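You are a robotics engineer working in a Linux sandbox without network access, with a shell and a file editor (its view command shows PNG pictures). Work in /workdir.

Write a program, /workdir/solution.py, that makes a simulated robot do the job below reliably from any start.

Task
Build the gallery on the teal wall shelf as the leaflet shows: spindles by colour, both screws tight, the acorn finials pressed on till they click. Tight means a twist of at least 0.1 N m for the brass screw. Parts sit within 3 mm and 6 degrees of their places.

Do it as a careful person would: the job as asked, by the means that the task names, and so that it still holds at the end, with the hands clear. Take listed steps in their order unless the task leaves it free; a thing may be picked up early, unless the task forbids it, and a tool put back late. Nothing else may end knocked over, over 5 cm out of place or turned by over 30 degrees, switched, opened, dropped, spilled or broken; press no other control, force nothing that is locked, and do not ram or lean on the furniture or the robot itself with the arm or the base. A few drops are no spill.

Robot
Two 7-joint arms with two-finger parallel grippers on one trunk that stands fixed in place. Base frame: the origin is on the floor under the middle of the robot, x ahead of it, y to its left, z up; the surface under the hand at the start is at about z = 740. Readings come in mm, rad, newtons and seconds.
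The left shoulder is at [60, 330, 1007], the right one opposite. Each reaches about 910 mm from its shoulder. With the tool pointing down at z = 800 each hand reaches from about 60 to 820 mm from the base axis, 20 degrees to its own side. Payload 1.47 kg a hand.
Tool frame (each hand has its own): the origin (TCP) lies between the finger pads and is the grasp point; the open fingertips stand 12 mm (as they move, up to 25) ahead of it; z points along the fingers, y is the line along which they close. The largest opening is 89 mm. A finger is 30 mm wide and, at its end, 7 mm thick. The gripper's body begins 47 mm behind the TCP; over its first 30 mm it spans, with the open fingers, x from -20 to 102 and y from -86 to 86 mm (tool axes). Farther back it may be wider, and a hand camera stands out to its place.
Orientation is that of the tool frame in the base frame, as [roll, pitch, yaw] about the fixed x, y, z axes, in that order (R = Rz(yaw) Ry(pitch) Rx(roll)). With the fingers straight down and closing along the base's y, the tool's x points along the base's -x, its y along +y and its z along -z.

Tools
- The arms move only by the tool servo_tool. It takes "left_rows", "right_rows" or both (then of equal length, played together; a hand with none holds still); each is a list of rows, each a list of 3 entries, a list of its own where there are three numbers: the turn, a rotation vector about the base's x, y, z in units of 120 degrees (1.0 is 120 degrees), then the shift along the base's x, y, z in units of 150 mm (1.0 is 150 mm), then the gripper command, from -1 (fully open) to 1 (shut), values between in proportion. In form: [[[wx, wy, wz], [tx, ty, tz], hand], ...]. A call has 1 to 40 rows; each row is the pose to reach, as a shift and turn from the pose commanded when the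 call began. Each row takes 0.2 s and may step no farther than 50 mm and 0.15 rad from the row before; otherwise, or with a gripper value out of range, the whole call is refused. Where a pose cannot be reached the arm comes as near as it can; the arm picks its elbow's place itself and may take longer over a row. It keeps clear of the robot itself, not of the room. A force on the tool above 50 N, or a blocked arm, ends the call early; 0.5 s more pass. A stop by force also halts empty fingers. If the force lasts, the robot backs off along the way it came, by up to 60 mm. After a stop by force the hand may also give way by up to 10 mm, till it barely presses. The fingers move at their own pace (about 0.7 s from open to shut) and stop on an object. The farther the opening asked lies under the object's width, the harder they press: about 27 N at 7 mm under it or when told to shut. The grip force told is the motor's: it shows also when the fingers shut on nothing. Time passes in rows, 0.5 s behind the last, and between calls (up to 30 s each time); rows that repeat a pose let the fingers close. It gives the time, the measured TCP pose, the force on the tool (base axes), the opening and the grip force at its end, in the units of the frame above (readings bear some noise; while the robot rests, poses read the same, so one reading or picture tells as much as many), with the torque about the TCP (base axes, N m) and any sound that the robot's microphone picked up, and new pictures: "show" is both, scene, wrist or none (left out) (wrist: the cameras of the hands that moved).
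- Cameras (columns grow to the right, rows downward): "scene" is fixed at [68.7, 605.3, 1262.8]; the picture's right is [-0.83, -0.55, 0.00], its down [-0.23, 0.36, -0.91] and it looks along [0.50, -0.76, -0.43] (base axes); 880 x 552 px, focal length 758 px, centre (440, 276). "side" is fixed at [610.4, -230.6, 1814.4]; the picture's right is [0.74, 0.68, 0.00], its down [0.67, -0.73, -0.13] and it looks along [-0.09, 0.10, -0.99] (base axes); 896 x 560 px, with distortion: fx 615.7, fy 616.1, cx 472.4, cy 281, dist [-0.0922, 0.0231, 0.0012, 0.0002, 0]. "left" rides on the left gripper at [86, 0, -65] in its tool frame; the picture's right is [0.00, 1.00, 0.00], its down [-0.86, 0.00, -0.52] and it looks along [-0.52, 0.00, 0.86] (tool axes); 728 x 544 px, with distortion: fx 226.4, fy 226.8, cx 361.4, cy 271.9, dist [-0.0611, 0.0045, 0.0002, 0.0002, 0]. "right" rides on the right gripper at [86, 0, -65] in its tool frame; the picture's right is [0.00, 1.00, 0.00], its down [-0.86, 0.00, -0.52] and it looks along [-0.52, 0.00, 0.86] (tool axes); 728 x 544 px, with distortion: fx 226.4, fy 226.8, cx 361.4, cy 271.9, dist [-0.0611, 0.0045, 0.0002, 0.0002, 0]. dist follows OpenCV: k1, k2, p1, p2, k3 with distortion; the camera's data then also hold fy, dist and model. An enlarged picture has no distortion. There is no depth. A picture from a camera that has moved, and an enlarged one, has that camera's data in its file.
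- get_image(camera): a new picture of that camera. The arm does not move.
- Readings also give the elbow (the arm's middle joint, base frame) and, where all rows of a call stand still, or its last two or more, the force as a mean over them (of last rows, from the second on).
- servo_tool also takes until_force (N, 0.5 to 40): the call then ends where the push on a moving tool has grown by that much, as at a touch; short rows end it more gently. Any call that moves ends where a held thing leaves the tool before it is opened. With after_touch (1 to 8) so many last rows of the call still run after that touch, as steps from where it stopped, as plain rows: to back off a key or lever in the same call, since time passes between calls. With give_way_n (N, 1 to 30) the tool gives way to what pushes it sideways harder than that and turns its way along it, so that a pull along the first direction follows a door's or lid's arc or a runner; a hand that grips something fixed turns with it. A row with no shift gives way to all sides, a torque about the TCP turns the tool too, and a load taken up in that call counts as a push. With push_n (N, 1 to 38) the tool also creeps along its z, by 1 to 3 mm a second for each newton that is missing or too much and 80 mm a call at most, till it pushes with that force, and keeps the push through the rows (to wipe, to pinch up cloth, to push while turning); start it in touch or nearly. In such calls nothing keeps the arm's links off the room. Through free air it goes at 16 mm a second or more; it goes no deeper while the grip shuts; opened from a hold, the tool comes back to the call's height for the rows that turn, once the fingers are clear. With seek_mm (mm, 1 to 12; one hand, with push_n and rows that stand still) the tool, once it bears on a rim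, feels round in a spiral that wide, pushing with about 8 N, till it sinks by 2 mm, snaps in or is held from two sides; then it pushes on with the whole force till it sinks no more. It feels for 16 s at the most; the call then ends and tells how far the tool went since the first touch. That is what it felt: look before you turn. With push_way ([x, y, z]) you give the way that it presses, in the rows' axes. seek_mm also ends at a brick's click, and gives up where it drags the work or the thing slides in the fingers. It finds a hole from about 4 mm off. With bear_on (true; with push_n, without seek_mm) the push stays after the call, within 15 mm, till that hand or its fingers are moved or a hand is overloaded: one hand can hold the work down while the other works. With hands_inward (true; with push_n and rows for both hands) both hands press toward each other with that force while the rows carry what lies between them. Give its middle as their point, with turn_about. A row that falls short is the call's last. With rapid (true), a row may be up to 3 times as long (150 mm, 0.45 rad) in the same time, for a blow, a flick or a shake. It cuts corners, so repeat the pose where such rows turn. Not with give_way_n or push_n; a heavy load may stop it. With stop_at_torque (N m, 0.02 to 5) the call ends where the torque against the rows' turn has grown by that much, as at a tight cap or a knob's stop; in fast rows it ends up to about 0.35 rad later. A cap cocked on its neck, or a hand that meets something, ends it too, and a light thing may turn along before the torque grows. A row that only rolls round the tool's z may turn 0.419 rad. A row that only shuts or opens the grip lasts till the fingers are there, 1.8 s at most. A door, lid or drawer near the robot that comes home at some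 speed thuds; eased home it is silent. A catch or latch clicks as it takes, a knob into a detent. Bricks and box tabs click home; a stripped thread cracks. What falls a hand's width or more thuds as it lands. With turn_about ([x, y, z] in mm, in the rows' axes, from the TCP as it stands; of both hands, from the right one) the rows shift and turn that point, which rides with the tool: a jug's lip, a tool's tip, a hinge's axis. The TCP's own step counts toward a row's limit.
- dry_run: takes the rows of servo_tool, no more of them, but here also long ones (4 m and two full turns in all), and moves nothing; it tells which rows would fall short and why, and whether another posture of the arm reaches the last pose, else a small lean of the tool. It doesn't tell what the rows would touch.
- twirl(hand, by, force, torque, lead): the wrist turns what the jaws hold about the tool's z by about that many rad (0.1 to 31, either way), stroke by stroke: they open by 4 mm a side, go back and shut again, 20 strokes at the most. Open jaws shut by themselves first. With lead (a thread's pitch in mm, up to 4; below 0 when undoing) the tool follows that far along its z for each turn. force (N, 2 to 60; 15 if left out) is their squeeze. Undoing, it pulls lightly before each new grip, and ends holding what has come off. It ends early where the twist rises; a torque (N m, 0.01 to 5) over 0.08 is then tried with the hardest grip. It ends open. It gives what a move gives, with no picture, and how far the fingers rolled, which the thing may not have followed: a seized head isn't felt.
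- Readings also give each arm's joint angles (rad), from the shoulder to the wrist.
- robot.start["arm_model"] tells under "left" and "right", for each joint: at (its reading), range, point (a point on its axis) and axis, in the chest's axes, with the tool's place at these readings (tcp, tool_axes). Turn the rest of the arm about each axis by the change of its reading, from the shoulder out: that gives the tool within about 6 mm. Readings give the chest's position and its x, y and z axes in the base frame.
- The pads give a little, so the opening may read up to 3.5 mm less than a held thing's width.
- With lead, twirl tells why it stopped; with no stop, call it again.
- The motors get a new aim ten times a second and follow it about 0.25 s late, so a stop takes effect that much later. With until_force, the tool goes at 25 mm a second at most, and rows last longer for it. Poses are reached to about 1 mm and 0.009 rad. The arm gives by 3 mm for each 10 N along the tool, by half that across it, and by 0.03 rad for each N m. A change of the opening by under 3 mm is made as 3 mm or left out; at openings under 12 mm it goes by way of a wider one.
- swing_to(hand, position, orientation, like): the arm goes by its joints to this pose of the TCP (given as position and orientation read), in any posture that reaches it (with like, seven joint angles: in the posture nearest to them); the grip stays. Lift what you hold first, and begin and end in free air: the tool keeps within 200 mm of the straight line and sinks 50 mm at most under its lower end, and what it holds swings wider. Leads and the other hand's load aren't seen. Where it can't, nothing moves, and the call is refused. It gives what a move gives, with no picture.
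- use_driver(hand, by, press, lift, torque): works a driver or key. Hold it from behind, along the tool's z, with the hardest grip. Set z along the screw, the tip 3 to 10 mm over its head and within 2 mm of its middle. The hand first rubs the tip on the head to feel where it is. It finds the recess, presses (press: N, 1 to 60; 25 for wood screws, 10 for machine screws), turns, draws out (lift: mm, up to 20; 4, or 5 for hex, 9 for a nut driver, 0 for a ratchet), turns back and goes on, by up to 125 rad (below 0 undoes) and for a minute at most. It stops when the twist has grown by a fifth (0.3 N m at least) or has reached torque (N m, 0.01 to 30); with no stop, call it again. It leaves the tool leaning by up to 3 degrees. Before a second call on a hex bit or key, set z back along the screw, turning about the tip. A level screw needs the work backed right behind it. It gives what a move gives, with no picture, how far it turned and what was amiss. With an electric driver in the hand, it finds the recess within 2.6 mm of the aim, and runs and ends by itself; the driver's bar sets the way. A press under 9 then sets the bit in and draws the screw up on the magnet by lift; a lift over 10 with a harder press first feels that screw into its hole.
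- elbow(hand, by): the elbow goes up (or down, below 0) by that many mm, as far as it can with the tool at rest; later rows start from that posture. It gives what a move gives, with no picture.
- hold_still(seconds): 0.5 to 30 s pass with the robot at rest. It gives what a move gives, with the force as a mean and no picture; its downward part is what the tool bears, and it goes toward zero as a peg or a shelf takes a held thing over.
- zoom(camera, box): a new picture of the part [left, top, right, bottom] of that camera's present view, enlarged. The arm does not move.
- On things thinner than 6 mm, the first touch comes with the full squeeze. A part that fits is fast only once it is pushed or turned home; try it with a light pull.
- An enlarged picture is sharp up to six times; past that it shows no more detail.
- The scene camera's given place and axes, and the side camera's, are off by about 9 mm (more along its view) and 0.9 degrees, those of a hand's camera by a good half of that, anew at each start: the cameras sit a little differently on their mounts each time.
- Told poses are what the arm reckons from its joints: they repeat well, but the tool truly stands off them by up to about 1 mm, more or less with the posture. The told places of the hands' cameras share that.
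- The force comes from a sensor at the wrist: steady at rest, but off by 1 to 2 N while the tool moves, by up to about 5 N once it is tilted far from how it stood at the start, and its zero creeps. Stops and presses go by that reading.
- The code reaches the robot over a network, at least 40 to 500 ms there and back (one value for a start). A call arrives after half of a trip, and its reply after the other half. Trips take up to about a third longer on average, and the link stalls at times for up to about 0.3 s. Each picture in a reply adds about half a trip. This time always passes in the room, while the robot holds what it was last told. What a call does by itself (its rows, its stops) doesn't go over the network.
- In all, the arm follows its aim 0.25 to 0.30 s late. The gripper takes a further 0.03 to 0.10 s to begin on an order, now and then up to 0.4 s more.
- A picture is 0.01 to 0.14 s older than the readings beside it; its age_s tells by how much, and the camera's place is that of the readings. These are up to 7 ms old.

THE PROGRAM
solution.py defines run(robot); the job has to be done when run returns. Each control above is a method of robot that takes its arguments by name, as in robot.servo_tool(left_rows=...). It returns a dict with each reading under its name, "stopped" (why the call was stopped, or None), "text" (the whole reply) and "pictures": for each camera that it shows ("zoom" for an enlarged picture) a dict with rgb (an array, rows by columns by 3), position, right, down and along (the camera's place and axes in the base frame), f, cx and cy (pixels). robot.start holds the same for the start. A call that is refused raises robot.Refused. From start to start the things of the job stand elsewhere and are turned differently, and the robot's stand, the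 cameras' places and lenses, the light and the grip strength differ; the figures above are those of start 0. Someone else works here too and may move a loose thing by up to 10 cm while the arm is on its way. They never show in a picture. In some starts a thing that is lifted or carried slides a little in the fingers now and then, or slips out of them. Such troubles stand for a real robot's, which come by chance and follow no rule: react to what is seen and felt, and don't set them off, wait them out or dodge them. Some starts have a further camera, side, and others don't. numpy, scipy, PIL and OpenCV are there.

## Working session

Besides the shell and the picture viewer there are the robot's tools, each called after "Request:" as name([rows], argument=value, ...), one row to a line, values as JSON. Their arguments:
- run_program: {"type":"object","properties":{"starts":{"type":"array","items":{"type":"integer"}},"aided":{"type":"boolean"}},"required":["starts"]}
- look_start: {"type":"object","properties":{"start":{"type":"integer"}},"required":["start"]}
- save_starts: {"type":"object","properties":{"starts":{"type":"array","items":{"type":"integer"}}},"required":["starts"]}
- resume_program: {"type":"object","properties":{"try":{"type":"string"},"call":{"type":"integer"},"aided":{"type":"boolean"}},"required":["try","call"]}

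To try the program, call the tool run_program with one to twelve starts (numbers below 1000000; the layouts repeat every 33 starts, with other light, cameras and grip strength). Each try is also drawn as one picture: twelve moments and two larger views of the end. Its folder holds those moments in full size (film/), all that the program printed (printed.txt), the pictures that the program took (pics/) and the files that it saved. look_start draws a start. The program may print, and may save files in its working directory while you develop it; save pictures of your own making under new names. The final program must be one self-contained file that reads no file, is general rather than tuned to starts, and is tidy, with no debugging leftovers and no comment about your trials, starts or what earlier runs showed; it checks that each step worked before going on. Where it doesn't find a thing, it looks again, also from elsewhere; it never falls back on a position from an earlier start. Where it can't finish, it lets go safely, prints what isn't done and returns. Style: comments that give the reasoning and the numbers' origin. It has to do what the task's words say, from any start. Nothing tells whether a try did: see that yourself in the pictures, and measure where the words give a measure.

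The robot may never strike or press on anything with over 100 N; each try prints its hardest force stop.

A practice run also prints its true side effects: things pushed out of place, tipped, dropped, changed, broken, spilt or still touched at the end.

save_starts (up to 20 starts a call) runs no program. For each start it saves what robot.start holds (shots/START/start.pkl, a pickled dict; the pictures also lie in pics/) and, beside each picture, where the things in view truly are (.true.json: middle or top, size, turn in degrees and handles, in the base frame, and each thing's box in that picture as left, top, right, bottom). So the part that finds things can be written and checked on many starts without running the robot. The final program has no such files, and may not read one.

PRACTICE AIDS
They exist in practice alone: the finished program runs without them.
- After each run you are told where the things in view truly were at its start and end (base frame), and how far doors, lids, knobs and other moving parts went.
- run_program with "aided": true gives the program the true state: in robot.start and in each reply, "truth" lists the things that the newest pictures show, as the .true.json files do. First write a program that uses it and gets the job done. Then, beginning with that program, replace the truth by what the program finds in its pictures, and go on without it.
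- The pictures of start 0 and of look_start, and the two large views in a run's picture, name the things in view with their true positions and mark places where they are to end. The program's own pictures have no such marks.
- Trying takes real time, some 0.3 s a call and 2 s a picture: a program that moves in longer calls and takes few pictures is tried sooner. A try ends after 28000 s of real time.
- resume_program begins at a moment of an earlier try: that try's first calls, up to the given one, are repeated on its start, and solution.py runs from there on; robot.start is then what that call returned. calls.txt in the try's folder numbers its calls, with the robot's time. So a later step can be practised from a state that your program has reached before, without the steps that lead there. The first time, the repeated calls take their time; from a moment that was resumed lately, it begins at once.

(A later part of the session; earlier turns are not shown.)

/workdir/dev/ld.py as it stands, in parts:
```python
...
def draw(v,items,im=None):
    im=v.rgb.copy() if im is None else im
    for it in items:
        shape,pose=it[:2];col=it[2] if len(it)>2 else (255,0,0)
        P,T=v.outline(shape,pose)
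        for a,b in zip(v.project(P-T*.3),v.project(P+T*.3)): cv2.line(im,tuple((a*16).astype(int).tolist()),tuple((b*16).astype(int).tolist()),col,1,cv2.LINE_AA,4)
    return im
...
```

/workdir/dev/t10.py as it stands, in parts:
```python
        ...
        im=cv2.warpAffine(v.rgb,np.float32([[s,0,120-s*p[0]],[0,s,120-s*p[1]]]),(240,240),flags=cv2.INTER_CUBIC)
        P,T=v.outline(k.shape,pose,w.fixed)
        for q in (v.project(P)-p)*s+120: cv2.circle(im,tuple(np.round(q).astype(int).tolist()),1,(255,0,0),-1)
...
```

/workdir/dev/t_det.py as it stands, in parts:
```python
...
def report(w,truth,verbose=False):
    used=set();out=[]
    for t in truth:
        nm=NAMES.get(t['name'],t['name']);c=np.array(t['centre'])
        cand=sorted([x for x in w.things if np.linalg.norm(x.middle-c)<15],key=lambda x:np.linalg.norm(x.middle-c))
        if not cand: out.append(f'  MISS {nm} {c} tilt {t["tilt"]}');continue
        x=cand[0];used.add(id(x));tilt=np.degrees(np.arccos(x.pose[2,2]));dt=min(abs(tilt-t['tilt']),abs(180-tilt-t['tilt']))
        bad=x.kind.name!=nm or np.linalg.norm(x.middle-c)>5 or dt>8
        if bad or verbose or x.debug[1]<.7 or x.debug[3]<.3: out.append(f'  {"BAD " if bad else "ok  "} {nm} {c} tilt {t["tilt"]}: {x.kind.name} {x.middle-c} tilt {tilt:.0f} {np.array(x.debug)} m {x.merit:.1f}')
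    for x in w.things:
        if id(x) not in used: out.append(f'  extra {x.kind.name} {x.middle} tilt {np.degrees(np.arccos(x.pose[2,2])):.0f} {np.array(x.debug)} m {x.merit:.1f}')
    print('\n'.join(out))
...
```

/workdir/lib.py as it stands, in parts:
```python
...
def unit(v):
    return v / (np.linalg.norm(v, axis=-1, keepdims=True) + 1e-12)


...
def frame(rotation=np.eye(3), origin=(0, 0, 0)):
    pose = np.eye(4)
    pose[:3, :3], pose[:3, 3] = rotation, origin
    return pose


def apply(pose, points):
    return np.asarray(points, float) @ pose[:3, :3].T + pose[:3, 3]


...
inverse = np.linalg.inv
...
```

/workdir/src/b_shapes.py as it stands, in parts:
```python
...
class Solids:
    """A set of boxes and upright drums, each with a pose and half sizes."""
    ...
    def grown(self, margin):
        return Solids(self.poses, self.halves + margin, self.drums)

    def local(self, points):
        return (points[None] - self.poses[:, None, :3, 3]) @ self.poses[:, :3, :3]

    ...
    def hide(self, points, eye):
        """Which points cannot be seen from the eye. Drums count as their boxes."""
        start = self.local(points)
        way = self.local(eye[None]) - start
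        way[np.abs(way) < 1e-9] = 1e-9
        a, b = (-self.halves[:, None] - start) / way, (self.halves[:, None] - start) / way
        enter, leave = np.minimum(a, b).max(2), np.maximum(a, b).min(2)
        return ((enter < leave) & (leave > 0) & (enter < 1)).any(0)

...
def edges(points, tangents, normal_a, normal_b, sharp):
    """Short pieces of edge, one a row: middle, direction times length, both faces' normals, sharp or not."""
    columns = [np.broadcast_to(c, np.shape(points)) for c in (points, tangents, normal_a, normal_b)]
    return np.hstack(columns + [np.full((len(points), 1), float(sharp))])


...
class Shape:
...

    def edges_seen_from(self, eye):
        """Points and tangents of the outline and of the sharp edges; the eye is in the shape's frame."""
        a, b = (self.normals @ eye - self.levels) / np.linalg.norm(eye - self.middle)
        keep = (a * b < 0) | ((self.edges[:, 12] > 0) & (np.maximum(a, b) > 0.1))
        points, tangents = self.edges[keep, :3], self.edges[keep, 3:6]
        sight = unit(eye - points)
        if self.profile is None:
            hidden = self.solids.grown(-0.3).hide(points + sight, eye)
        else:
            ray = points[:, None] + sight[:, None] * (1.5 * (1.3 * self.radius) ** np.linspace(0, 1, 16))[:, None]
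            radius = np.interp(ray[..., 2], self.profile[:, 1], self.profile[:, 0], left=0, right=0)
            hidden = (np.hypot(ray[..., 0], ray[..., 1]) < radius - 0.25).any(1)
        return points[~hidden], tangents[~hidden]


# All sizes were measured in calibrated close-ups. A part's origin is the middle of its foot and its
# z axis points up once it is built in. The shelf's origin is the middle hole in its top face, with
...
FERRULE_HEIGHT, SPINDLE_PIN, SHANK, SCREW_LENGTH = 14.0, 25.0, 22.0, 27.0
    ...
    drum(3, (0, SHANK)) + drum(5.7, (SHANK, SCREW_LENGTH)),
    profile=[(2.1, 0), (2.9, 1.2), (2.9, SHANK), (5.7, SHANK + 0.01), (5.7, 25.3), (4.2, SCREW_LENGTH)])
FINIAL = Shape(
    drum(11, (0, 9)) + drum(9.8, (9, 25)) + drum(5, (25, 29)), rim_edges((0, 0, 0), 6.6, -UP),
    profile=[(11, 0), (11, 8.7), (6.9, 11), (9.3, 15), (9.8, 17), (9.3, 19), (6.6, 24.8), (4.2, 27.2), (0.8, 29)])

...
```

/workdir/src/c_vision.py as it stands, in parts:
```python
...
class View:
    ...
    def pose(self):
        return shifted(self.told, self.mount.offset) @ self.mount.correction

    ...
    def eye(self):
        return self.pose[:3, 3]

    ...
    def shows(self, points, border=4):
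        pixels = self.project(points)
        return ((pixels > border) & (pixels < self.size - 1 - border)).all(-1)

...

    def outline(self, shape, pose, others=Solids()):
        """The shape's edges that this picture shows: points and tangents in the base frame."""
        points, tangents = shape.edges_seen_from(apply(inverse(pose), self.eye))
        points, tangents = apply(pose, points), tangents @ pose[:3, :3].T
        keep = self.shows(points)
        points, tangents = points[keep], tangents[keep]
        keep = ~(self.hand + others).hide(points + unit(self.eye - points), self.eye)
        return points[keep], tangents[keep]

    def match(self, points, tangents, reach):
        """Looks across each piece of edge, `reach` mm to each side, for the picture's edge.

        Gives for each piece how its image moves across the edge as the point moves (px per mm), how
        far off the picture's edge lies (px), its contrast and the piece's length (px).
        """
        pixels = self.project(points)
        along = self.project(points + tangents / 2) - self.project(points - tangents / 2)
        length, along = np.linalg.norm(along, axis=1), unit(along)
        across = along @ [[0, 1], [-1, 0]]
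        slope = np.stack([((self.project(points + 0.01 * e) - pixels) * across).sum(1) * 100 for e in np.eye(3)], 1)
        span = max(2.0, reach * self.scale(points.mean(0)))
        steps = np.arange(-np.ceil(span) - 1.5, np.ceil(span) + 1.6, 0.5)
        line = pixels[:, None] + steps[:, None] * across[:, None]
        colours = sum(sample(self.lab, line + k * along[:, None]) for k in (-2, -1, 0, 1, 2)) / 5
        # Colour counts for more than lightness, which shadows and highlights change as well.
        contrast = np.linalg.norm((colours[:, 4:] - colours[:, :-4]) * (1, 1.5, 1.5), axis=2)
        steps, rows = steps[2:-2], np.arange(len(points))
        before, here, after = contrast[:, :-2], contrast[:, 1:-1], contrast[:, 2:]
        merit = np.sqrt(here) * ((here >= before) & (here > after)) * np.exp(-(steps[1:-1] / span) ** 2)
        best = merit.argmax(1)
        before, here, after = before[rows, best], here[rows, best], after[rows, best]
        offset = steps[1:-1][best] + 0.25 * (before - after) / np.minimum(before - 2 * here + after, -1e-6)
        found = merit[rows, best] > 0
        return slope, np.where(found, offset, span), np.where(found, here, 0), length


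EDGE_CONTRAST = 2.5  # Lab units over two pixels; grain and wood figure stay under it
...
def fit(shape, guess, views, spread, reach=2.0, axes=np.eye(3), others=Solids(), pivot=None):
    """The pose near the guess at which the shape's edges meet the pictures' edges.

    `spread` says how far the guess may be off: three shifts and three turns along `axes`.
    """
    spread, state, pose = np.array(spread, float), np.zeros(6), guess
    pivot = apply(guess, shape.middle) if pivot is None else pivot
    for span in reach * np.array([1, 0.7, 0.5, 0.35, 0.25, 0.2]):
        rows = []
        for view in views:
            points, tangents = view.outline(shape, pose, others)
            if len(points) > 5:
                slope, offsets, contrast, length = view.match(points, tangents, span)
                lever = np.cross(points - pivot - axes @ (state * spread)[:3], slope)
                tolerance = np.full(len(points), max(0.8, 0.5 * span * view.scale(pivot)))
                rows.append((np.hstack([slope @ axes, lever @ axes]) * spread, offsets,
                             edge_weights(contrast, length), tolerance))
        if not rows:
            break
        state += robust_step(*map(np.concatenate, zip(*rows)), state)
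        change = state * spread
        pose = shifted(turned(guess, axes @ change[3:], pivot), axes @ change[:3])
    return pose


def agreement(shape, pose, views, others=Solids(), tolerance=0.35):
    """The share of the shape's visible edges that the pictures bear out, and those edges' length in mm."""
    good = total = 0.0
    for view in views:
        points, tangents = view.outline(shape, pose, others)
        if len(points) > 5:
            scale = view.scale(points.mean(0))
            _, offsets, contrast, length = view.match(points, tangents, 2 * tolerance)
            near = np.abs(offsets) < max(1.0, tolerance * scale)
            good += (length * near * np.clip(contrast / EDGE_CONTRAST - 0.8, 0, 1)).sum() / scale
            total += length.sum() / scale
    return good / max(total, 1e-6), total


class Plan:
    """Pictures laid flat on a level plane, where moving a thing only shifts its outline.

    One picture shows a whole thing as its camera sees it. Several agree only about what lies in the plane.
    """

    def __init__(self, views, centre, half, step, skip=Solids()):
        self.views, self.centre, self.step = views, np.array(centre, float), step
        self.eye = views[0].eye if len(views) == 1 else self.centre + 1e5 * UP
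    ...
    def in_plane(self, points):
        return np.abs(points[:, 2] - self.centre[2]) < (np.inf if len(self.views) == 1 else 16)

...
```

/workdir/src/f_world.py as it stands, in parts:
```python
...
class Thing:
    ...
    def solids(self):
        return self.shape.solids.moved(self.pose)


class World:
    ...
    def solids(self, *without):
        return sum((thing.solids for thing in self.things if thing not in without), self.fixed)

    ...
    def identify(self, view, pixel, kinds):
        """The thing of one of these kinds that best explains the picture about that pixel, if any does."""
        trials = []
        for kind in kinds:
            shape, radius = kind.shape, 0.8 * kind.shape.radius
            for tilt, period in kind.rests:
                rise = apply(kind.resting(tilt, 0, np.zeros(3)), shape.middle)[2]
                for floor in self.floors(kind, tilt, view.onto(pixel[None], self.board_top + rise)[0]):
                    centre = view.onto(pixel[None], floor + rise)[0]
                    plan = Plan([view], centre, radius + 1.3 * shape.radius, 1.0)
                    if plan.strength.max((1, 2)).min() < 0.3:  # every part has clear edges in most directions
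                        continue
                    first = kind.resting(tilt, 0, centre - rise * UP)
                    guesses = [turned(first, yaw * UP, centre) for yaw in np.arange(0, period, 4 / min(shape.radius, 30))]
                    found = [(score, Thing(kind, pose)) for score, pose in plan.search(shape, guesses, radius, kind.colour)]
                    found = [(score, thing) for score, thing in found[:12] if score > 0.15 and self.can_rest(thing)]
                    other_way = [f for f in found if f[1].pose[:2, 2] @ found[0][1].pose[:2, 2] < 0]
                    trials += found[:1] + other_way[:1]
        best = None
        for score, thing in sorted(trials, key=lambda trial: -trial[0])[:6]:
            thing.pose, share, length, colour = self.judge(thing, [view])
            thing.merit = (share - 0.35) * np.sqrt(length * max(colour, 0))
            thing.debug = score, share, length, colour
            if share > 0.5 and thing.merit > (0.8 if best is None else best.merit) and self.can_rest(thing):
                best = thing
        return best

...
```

View /workdir/pics/m.png

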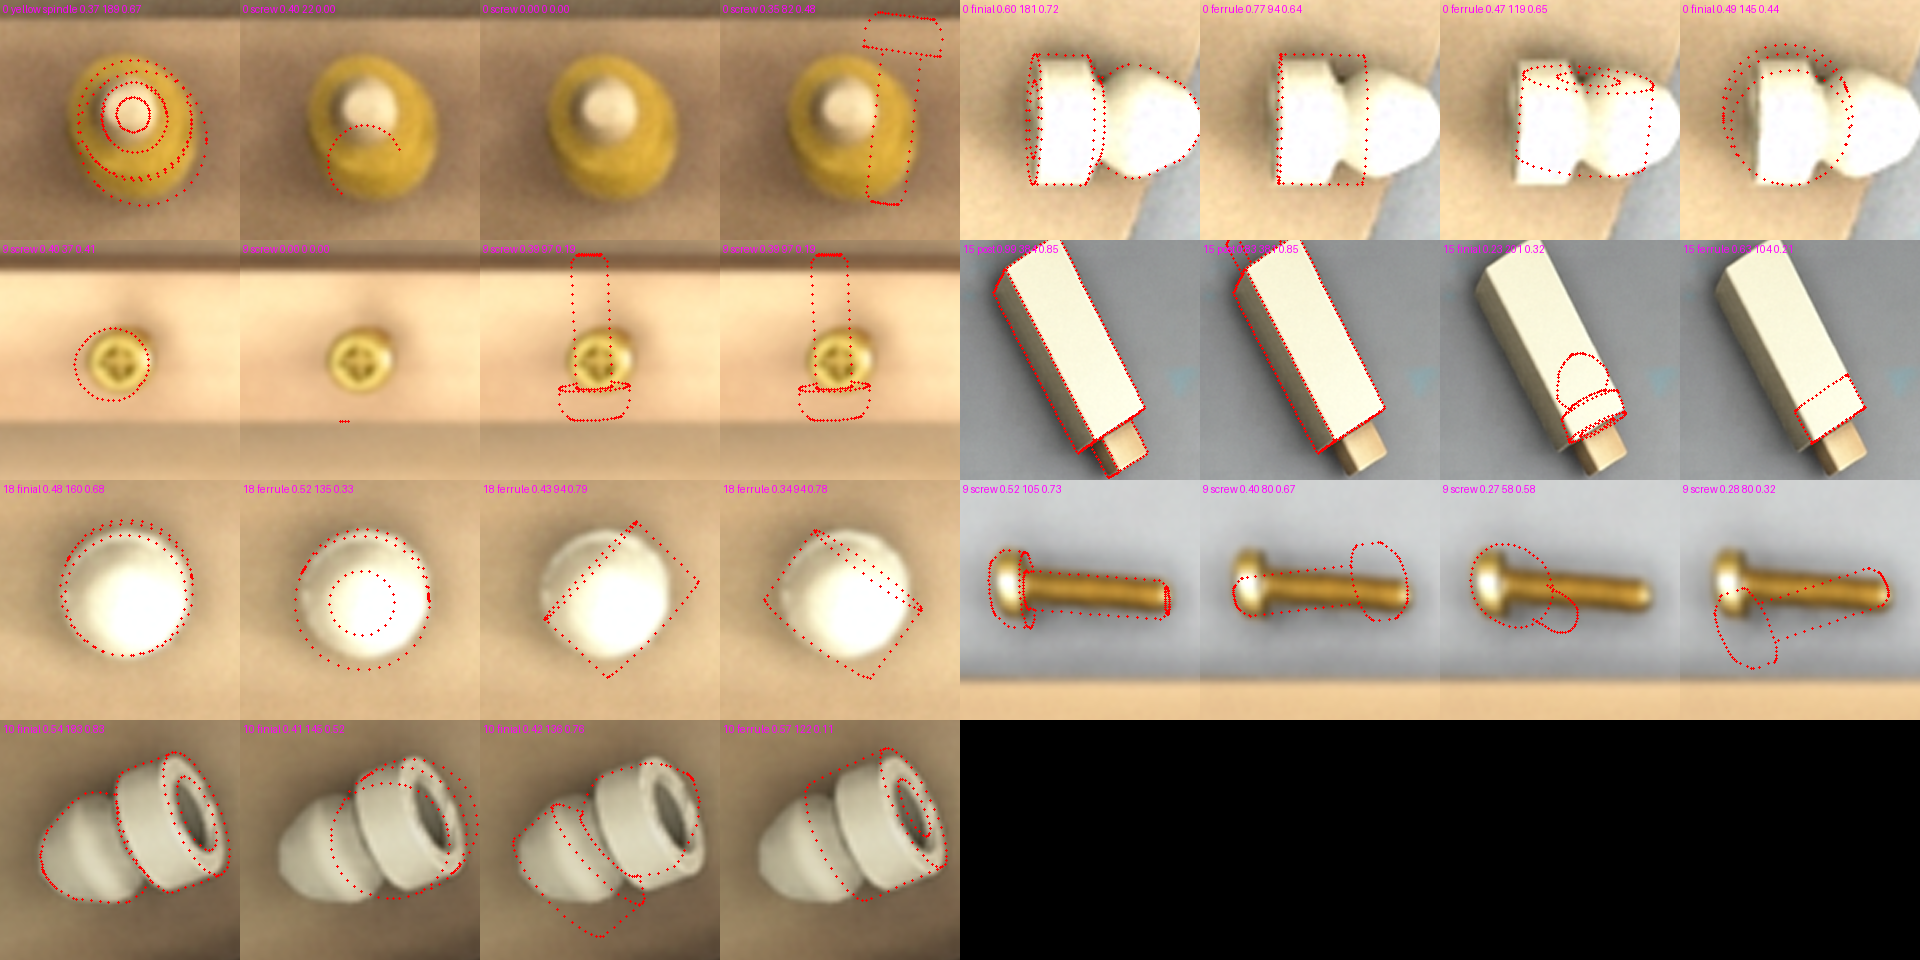

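```bash
cd /workdir && python3 - <<'E'
s=open('src/b_shapes.py').read()
a=s.index("    def edges_seen_from");b=s.index("# All sizes were measured")
s=s[:a]+'''    def blocks(self, points, ways):
        """Whether the shape's body lies along those ways from the points."""
        if self.profile is None:
            return self.solids.grown(-0.3).hide(points + ways, points + 2 * self.radius * ways)
        ray = points[:, None] + ways[:, None] * (1.5 * (1.3 * self.radius) ** np.linspace(0, 1, 16))[:, None]
        radius = np.interp(ray[..., 2], self.profile[:, 1], self.profile[:, 0], left=0, right=0)
        return (np.hypot(ray[..., 0], ray[..., 1]) < radius - 0.25).any(1)

    def edges_seen_from(self, eye):
        """The rows of `edges` that make the outline or are sharp and in sight; the eye is in the shape's frame."""
        a, b = (self.normals @ eye - self.levels) / np.linalg.norm(eye - self.middle)
        seen = self.edges[(a * b < 0) | ((self.edges[:, 12] > 0) & (np.maximum(a, b) > 0.1))]
        return seen[~self.blocks(seen[:, :3], unit(eye - seen[:, :3]))]

    def stand_out(self, seen, eye):
        """Which of these edges must show: holes' rims, and those that have the background behind them."""
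        return (seen[:, 6:9] == seen[:, 9:12]).all(1) | ~self.blocks(seen[:, :3], unit(seen[:, :3] - eye))


'''+s[b:]
s=s.replace('''        """Which points cannot be seen from the eye. Drums count as their boxes."""
        start = self.local(points)
        way = self.local(eye[None]) - start
''','''        """Which points cannot be seen from the eye (one, or one for each). Drums count as their boxes."""
        start = self.local(points)
        way = self.local(np.atleast_2d(eye)) - start
''')
s=s.replace("profile=[(11, 0), (11, 8.7), (6.9, 11), (9.3, 15), (9.8, 17), (9.3, 19), (6.6, 24.8)","profile=[(10.6, 0), (10.6, 8.7), (6.7, 11), (9.1, 15), (9.6, 17), (9.1, 19), (6.5, 24.8)")
s=s.replace("(5.7, SHANK + 0.01), (5.7, 25.3)","(5.5, SHANK + 0.01), (5.5, 25.3)")
open('src/b_shapes.py','w').write(s)
s=open('src/c_vision.py').read()
a=s.index("    def outline(");b=s.index("    def match(")
s=s[:a]+'''    def outline(self, shape, pose, others=Solids()):
        """The shape's edges that this picture shows: points and tangents in the base frame, and their rows."""
        seen = shape.edges_seen_from(apply(inverse(pose), self.eye))
        seen = seen[self.shows(apply(pose, seen[:, :3]))]
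        points = apply(pose, seen[:, :3])
        keep = ~(self.hand + others).hide(points + unit(self.eye - points), self.eye)
        return points[keep], seen[keep, 3:6] @ pose[:3, :3].T, seen[keep]

'''+s[b:]
s=s.replace('''            points, tangents = view.outline(shape, pose, others)
            if len(points) > 5:
                slope''','''            points, tangents, _ = view.outline(shape, pose, others)
            if len(points) > 5:
                slope''')
a=s.index("def agreement(");b=s.index("class Plan:")
s=s[:a]+'''def agreement(shape, pose, views, others=Solids(), tolerance=0.35):
    """The share of the shape's edges that the pictures bear out, and those edges' length in mm.

    An edge between two faces of one colour counts if it shows, but is not missed if it doesn't.
    """
    good = total = 0.0
    for view in views:
        points, tangents, seen = view.outline(shape, pose, others)
        if len(points) > 5:
            scale = view.scale(points.mean(0))
            _, offsets, contrast, length = view.match(points, tangents, 2 * tolerance)
            credit = (np.abs(offsets) < max(1.2, tolerance * scale)) * np.clip(contrast / EDGE_CONTRAST - 0.8, 0, 1)
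            good += (length * credit).sum() / scale
            total += (length * np.maximum(credit, shape.stand_out(seen, apply(inverse(pose), view.eye)))).sum() / scale
    return good / max(total, 1e-6), total


'''+s[b:]
s=s.replace('''        points, tangents = shape.edges_seen_from(apply(inverse(pose), self.eye))
        points, tangents = apply(pose, points), tangents @ pose[:3, :3].T
        points, tangents = points[self.in_plane(points)], tangents[self.in_plane(points)]
''','''        seen = shape.edges_seen_from(apply(inverse(pose), self.eye))
        seen = seen[self.in_plane(apply(pose, seen[:, :3]))]
        points, tangents = apply(pose, seen[:, :3]), seen[:, 3:6] @ pose[:3, :3].T
''')
open('src/c_vision.py','w').write(s)
s=open('dev/ld.py').read()
s=s.replace("P,T=v.outline(shape,pose)","P,T,_=v.outline(shape,pose)")
open('dev/ld.py','w').write(s)
s=open('src/f_world.py').read()
s=s.replace("(share - 0.35) * np.sqrt(length * max(colour, 0))","max(share - 0.45, 0) * np.sqrt(length) * max(colour, 0) ** 0.7")
s=s.replace("if share > 0.5 and thing.merit > (0.8 if","if thing.merit > (0.5 if")
open('src/f_world.py','w').write(s)
s=open('dev/t_det.py').read()
s=s.replace("x.debug[1]<.7 or x.debug[3]<.3","(x.merit<1.6 and nm!='rail')")
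open('dev/t_det.py','w').write(s)
E
sed -i 's/P,T=v.outline/P,T,_=v.outline/' dev/t10.py
python3 build.py; (python3 dev/t_det.py 0 1 2 7 8 9 > pics/o1.txt &  python3 dev/t_det.py 10 11 12 14 15 18 > pics/o2.txt; wait); cat pics/o1.txt pics/o2.txt | grep -v 'leaflet\|driver' | cut -c1-150
```

```text
009_start0 board [-22.78   0.13 -29.  ] times [ 0.49  3.06 23.86]
  MISS ferrule [ 351. -122.  747.] tilt 0
  extra finial [ 584.62 -518.37  759.04] tilt 95 [  0.47   0.78 167.68   0.78] m 3.6
  extra post [ 355.8  -165.62  750.91] tilt 90 [  0.21   0.63 186.26   0.14] m 0.6
  extra post [356.82 -45.63 750.91] tilt 90 [  0.16   0.63 165.23   0.12] m 0.5
  extra post [ 355.34 -368.57  750.9 ] tilt 90 [  0.2    0.68 244.65   0.17] m 1.0
  extra post [357.4   23.52 750.91] tilt 90 [  0.17   0.76 109.31   0.15] m 0.8
  extra post [355.02 -94.31 750.9 ] tilt 90 [  0.16   0.77 201.81   0.08] m 0.8
  extra post [ 354.6  -305.45  750.89] tilt 90 [  0.23   0.85 197.69   0.19] m 1.8
  extra post [357.95 110.06 750.9 ] tilt 90 [  0.16   0.82 108.39   0.15] m 1.0
009_start1 board [-22.5    0.23 -29.  ] times [ 0.51  3.35 26.7 ]
  ok   yellow spindle [615. 372. 796.] tilt 0: yellow spindle [-2.67 -0.18 -0.8 ] tilt 0 [  0.46   0.64 158.93   0.23] m 0.9
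  ok   screw [ 647. -207.  753.] tilt 83: screw [0.12 2.72 1.02] tilt 83 [ 0.35  0.98 82.58  0.17] m 1.4
  extra finial [ 781.47 -267.99  759.68] tilt 95 [  0.51   0.93 124.22   0.78] m 4.5
  extra post [ 508.51 -148.43  751.55] tilt 90 [  0.18   0.66 223.23   0.12] m 0.7
  extra post [508.38 -96.56 751.55] tilt 90 [  0.16   0.87 148.18   0.06] m 0.8
009_start2 board [-23.02   0.02 -29.  ] times [ 0.47  2.76 20.54]
  ok   yellow spindle [565. 372. 796.] tilt 0: yellow spindle [-2.2   0.55 -1.26] tilt 0 [  0.51   0.7  141.4    0.39] m 1.5
  ok   post [655. 255. 791.] tilt 0: post [0.64 1.98 0.67] tilt 0 [  0.25   0.87 244.59   0.1 ] m 1.3
  extra finial [ 709.05 -261.34  759.22] tilt 95 [  0.6    0.9  126.16   0.88] m 4.7
  extra ferrule [466.59   3.69 751.24] tilt 90 [ 0.45  0.58 78.92  0.51] m 0.7
009_start7 board [-23.15  -0.3  -29.  ] times [ 0.47  3.16 20.99]
  ok   yellow spindle [565. 222. 796.] tilt 0: yellow spindle [-2.34 -0.44 -1.01] tilt 0 [  0.48   0.7  157.76   0.25] m 1.2
  ok   screw [ 728. -352.  753.] tilt 83: screw [1.42 1.65 0.8 ] tilt 83 [ 0.41  0.84 94.52  0.25] m 1.5
  extra finial [ 710.45 -460.95  763.98] tilt 0 [  0.54   0.91 146.58   0.69] m 4.3
  extra post [458.93 -42.21 751.34] tilt 90 [  0.17   0.68 178.94   0.1 ] m 0.6
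  extra post [ 458.63 -134.73  751.34] tilt 90 [  0.21   0.65 193.7    0.11] m 0.6
  extra ferrule [416.1   10.74 751.48] tilt 90 [  0.37   0.6  117.91   0.23] m 0.6
  extra post [459.19  24.7  751.33] tilt 90 [  0.16   0.8  134.42   0.14] m 1.0
  extra post [ 459.45 -341.57  751.34] tilt 90 [  0.2    0.72 226.81   0.12] m 0.9
  extra post [459.32  82.73 751.33] tilt 90 [  0.16   0.91 101.16   0.11] m 1.0
  extra post [ 459.55 -296.05  751.35] tilt 90 [  0.16   0.77 185.86   0.11] m 0.9
009_start8 board [-22.84  -0.47 -29.01] times [ 0.49  3.35 19.72]
  MISS ferrule [ 406. -227.  750.] tilt 90
  ok   yellow spindle [515. 372. 796.] tilt 0: yellow spindle [-2.62 -3.47 -1.64] tilt 0 [  0.49   0.67 156.18   0.32] m 1.3
  ok   screw [ 567. -154.  753.] tilt 83: screw [ 0.2  -2.6   0.18] tilt 83 [  0.34   0.62 100.2    0.52] m 1.1
  extra post [408.19 -60.32 750.71] tilt 90 [  0.19   0.61 176.67   0.14] m 0.6
  extra post [ 408.4  -263.1   750.71] tilt 90 [  0.21   0.66 175.79   0.19] m 0.9
  extra post [408.72 284.26 750.72] tilt 90 [  0.15   0.63 188.5    0.1 ] m 0.5
  extra finial [ 612.42 -398.06  749.85] tilt 95 [  0.49   0.98 133.     0.49] m 3.7
  extra post [408.38  -7.61 750.71] tilt 90 [  0.17   0.75 111.11   0.08] m 0.5
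009_start9 board [-22.52  -0.17 -29.  ] times [ 0.55  3.15 21.04]
  ok   yellow spindle [515. 422. 796.] tilt 0: yellow spindle [-2.29 -2.97 -0.57] tilt 0 [  0.5    0.65 142.94   0.24] m 0.9
  ok   screw [ 764. -161.  744.] tilt 83: screw [ 1.59 -0.54  1.25] tilt 83 [ 0.49  0.58 98.04  0.74] m 1.1
  MISS screw [ 620. -198.  762.] tilt 0
  extra finial [ 646.91 -273.61  759.92] tilt 95 [  0.48   0.8  170.05   0.79] m 3.8
009_start10 board [-22.95  -0.3  -29.01] times [ 0.52  3.8  17.83]
  ok   yellow spindle [565. 272. 796.] tilt 0: yellow spindle [-3.2  -3.5   0.06] tilt 0 [  0.52   0.67 155.93   0.39] m 1.5
  ok   screw [ 608. -293.  753.] tilt 83: screw [-0.44 -3.78  1.88] tilt 83 [ 0.5   0.59 80.7   0.55] m 0.9
  extra finial [ 711.7  -314.77  760.54] tilt 95 [  0.59   0.9  158.02   0.83] m 4.9
  extra post [ 458.8  -297.61  752.41] tilt 90 [  0.2    0.74 192.39   0.06] m 0.5
009_start11 board [-22.76   0.03 -29.01] times [ 0.46  3.06 21.64]
  ok   yellow spindle [515. 222. 796.] tilt 0: yellow spindle [-1.02 -3.55 -1.53] tilt 0 [  0.45   0.67 125.81   0.32] m 1.1
  ok   screw [ 664. -383.  753.] tilt 83: screw [ 0.64 -0.91  0.29] tilt 83 [ 0.32  0.73 97.13  0.4 ] m 1.5
  extra finial [ 630.07 -520.39  758.96] tilt 95 [  0.45   0.83 172.62   0.86] m 4.5
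  extra post [409.85  -7.07 750.82] tilt 90 [  0.17   0.71 125.98   0.11] m 0.6
  extra post [ 409.2  -138.33  750.81] tilt 90 [  0.16   0.62 174.25   0.22] m 0.8
  extra post [410.16  71.64 750.82] tilt 90 [  0.16   0.69 145.98   0.1 ] m 0.6
009_start12 board [-23.17  -0.22 -29.  ] times [ 0.49  3.49 19.55]
  ok   yellow spindle [565. 322. 796.] tilt 0: yellow spindle [-1.53 -4.03 -1.14] tilt 0 [  0.47   0.7  131.04   0.3 ] m 1.2
  ok   screw [ 670. -298.  762.] tilt 0: screw [ 1.55 -1.42  0.86] tilt 0 [ 0.38  0.86 36.23  0.48] m 1.5
  extra finial [ 730.3  -360.21  759.35] tilt 95 [  0.52   0.94 122.09   0.86] m 4.9
009_start14 board [-22.87  -0.05 -29.  ] times [ 0.46  3.07 20.44]
  ok   yellow spindle [515. 272. 796.] tilt 0: yellow spindle [ 0.23 -2.85 -1.13] tilt 0 [  0.49   0.67 120.78   0.28] m 1.0
  ok   screw [ 546. -313.  753.] tilt 83: screw [ 2.26 -0.16  0.68] tilt 83 [ 0.4   0.97 96.21  0.14] m 1.3
  extra post [ 411.32 -108.73  751.22] tilt 90 [  0.23   0.66 192.51   0.12] m 0.7
  extra post [410.58 204.83 751.21] tilt 90 [  0.19   0.62 191.69   0.14] m 0.6
  extra post [ 411.51 -349.34  751.21] tilt 90 [  0.18   0.66 218.39   0.17] m 0.9
  extra finial [ 627.93 -483.23  755.46] tilt 65 [  0.39   0.96 128.     0.59] m 4.0
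  extra post [411.4  131.83 751.21] tilt 90 [  0.19   0.72 163.83   0.13] m 0.8
  extra post [411.28 -52.15 751.22] tilt 90 [  0.19   0.82 156.27   0.15] m 1.2
  extra post [ 411.05 -247.29  751.21] tilt 90 [  0.22   0.7  189.01   0.08] m 0.6
  extra post [411.49  21.16 751.22] tilt 90 [  0.17   0.75 180.24   0.1 ] m 0.8
  extra post [ 411.28 -193.98  751.22] tilt 90 [ 0.16  0.99 99.89  0.06] m 0.8
009_start15 board [-23.2   -0.54 -29.  ] times [ 0.47  2.95 27.43]
  BAD  post [802. 214. 751.] tilt 90: post [-5.9  -1.21 -0.52] tilt 90 [  0.39   0.7  366.39   0.62] m 3.5
  ok   screw [ 541. -286.  753.] tilt 83: screw [-1.38  2.23 -0.03] tilt 83 [ 0.4   0.62 92.55  0.24] m 0.6
  extra finial [ 665.97 -382.13  758.64] tilt 95 [  0.55   0.84 171.54   0.72] m 4.1
009_start18 board [-23.26  -0.26 -29.  ] times [ 0.47  3.25 16.23]
  BAD  yellow spindle [615. 222. 796.] tilt 0: yellow spindle [-4.77 -2.58 -1.51] tilt 0 [  0.51   0.61 151.89   0.32] m 0.9
  ok   screw [ 756. -374.  753.] tilt 83: screw [-1.53 -0.04  0.31] tilt 83 [ 0.4   0.7  94.35  0.37] m 1.2
  ok   screw [ 755. -418.  753.] tilt 83: screw [-2.7  -0.97  0.31] tilt 83 [ 0.41  0.72 90.07  0.33] m 1.2
  extra finial [ 758.25 -462.82  763.49] tilt 0 [  0.47   0.98 139.16   0.62] m 4.5
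  extra post [ 505.64 -330.85  750.84] tilt 90 [  0.17   0.63 208.45   0.17] m 0.8
```

```bash
cd /workdir && wc -l src/*.py dev/*.py && cat build.py
```

```text
   88 src/a_head.py
  247 src/b_shapes.py
  276 src/c_vision.py
  338 src/d_arm.py
  130 src/e_calib.py
  221 src/f_world.py
   25 dev/hooks.py
   36 dev/ld.py
   16 dev/survey.py
    7 dev/t1.py
   22 dev/t10.py
   32 dev/t2.py
   32 dev/t3.py
   11 dev/t4.py
   16 dev/t5.py
   15 dev/t6.py
   14 dev/t7.py
    9 dev/t8.py
   12 dev/t9.py
   14 dev/t_cal.py
   27 dev/t_det.py
    6 dev/t_m.py
 1594 total
import sys,glob
src=''.join(open(f).read() for f in sorted(glob.glob('/workdir/src/*.py')))
open('/workdir/lib.py','w').write(src)
for f in sys.argv[1:]: src+='\n\n'+open(f).read()
compile(src,'solution.py','exec')
open('/workdir/solution.py','w').write(src)
```

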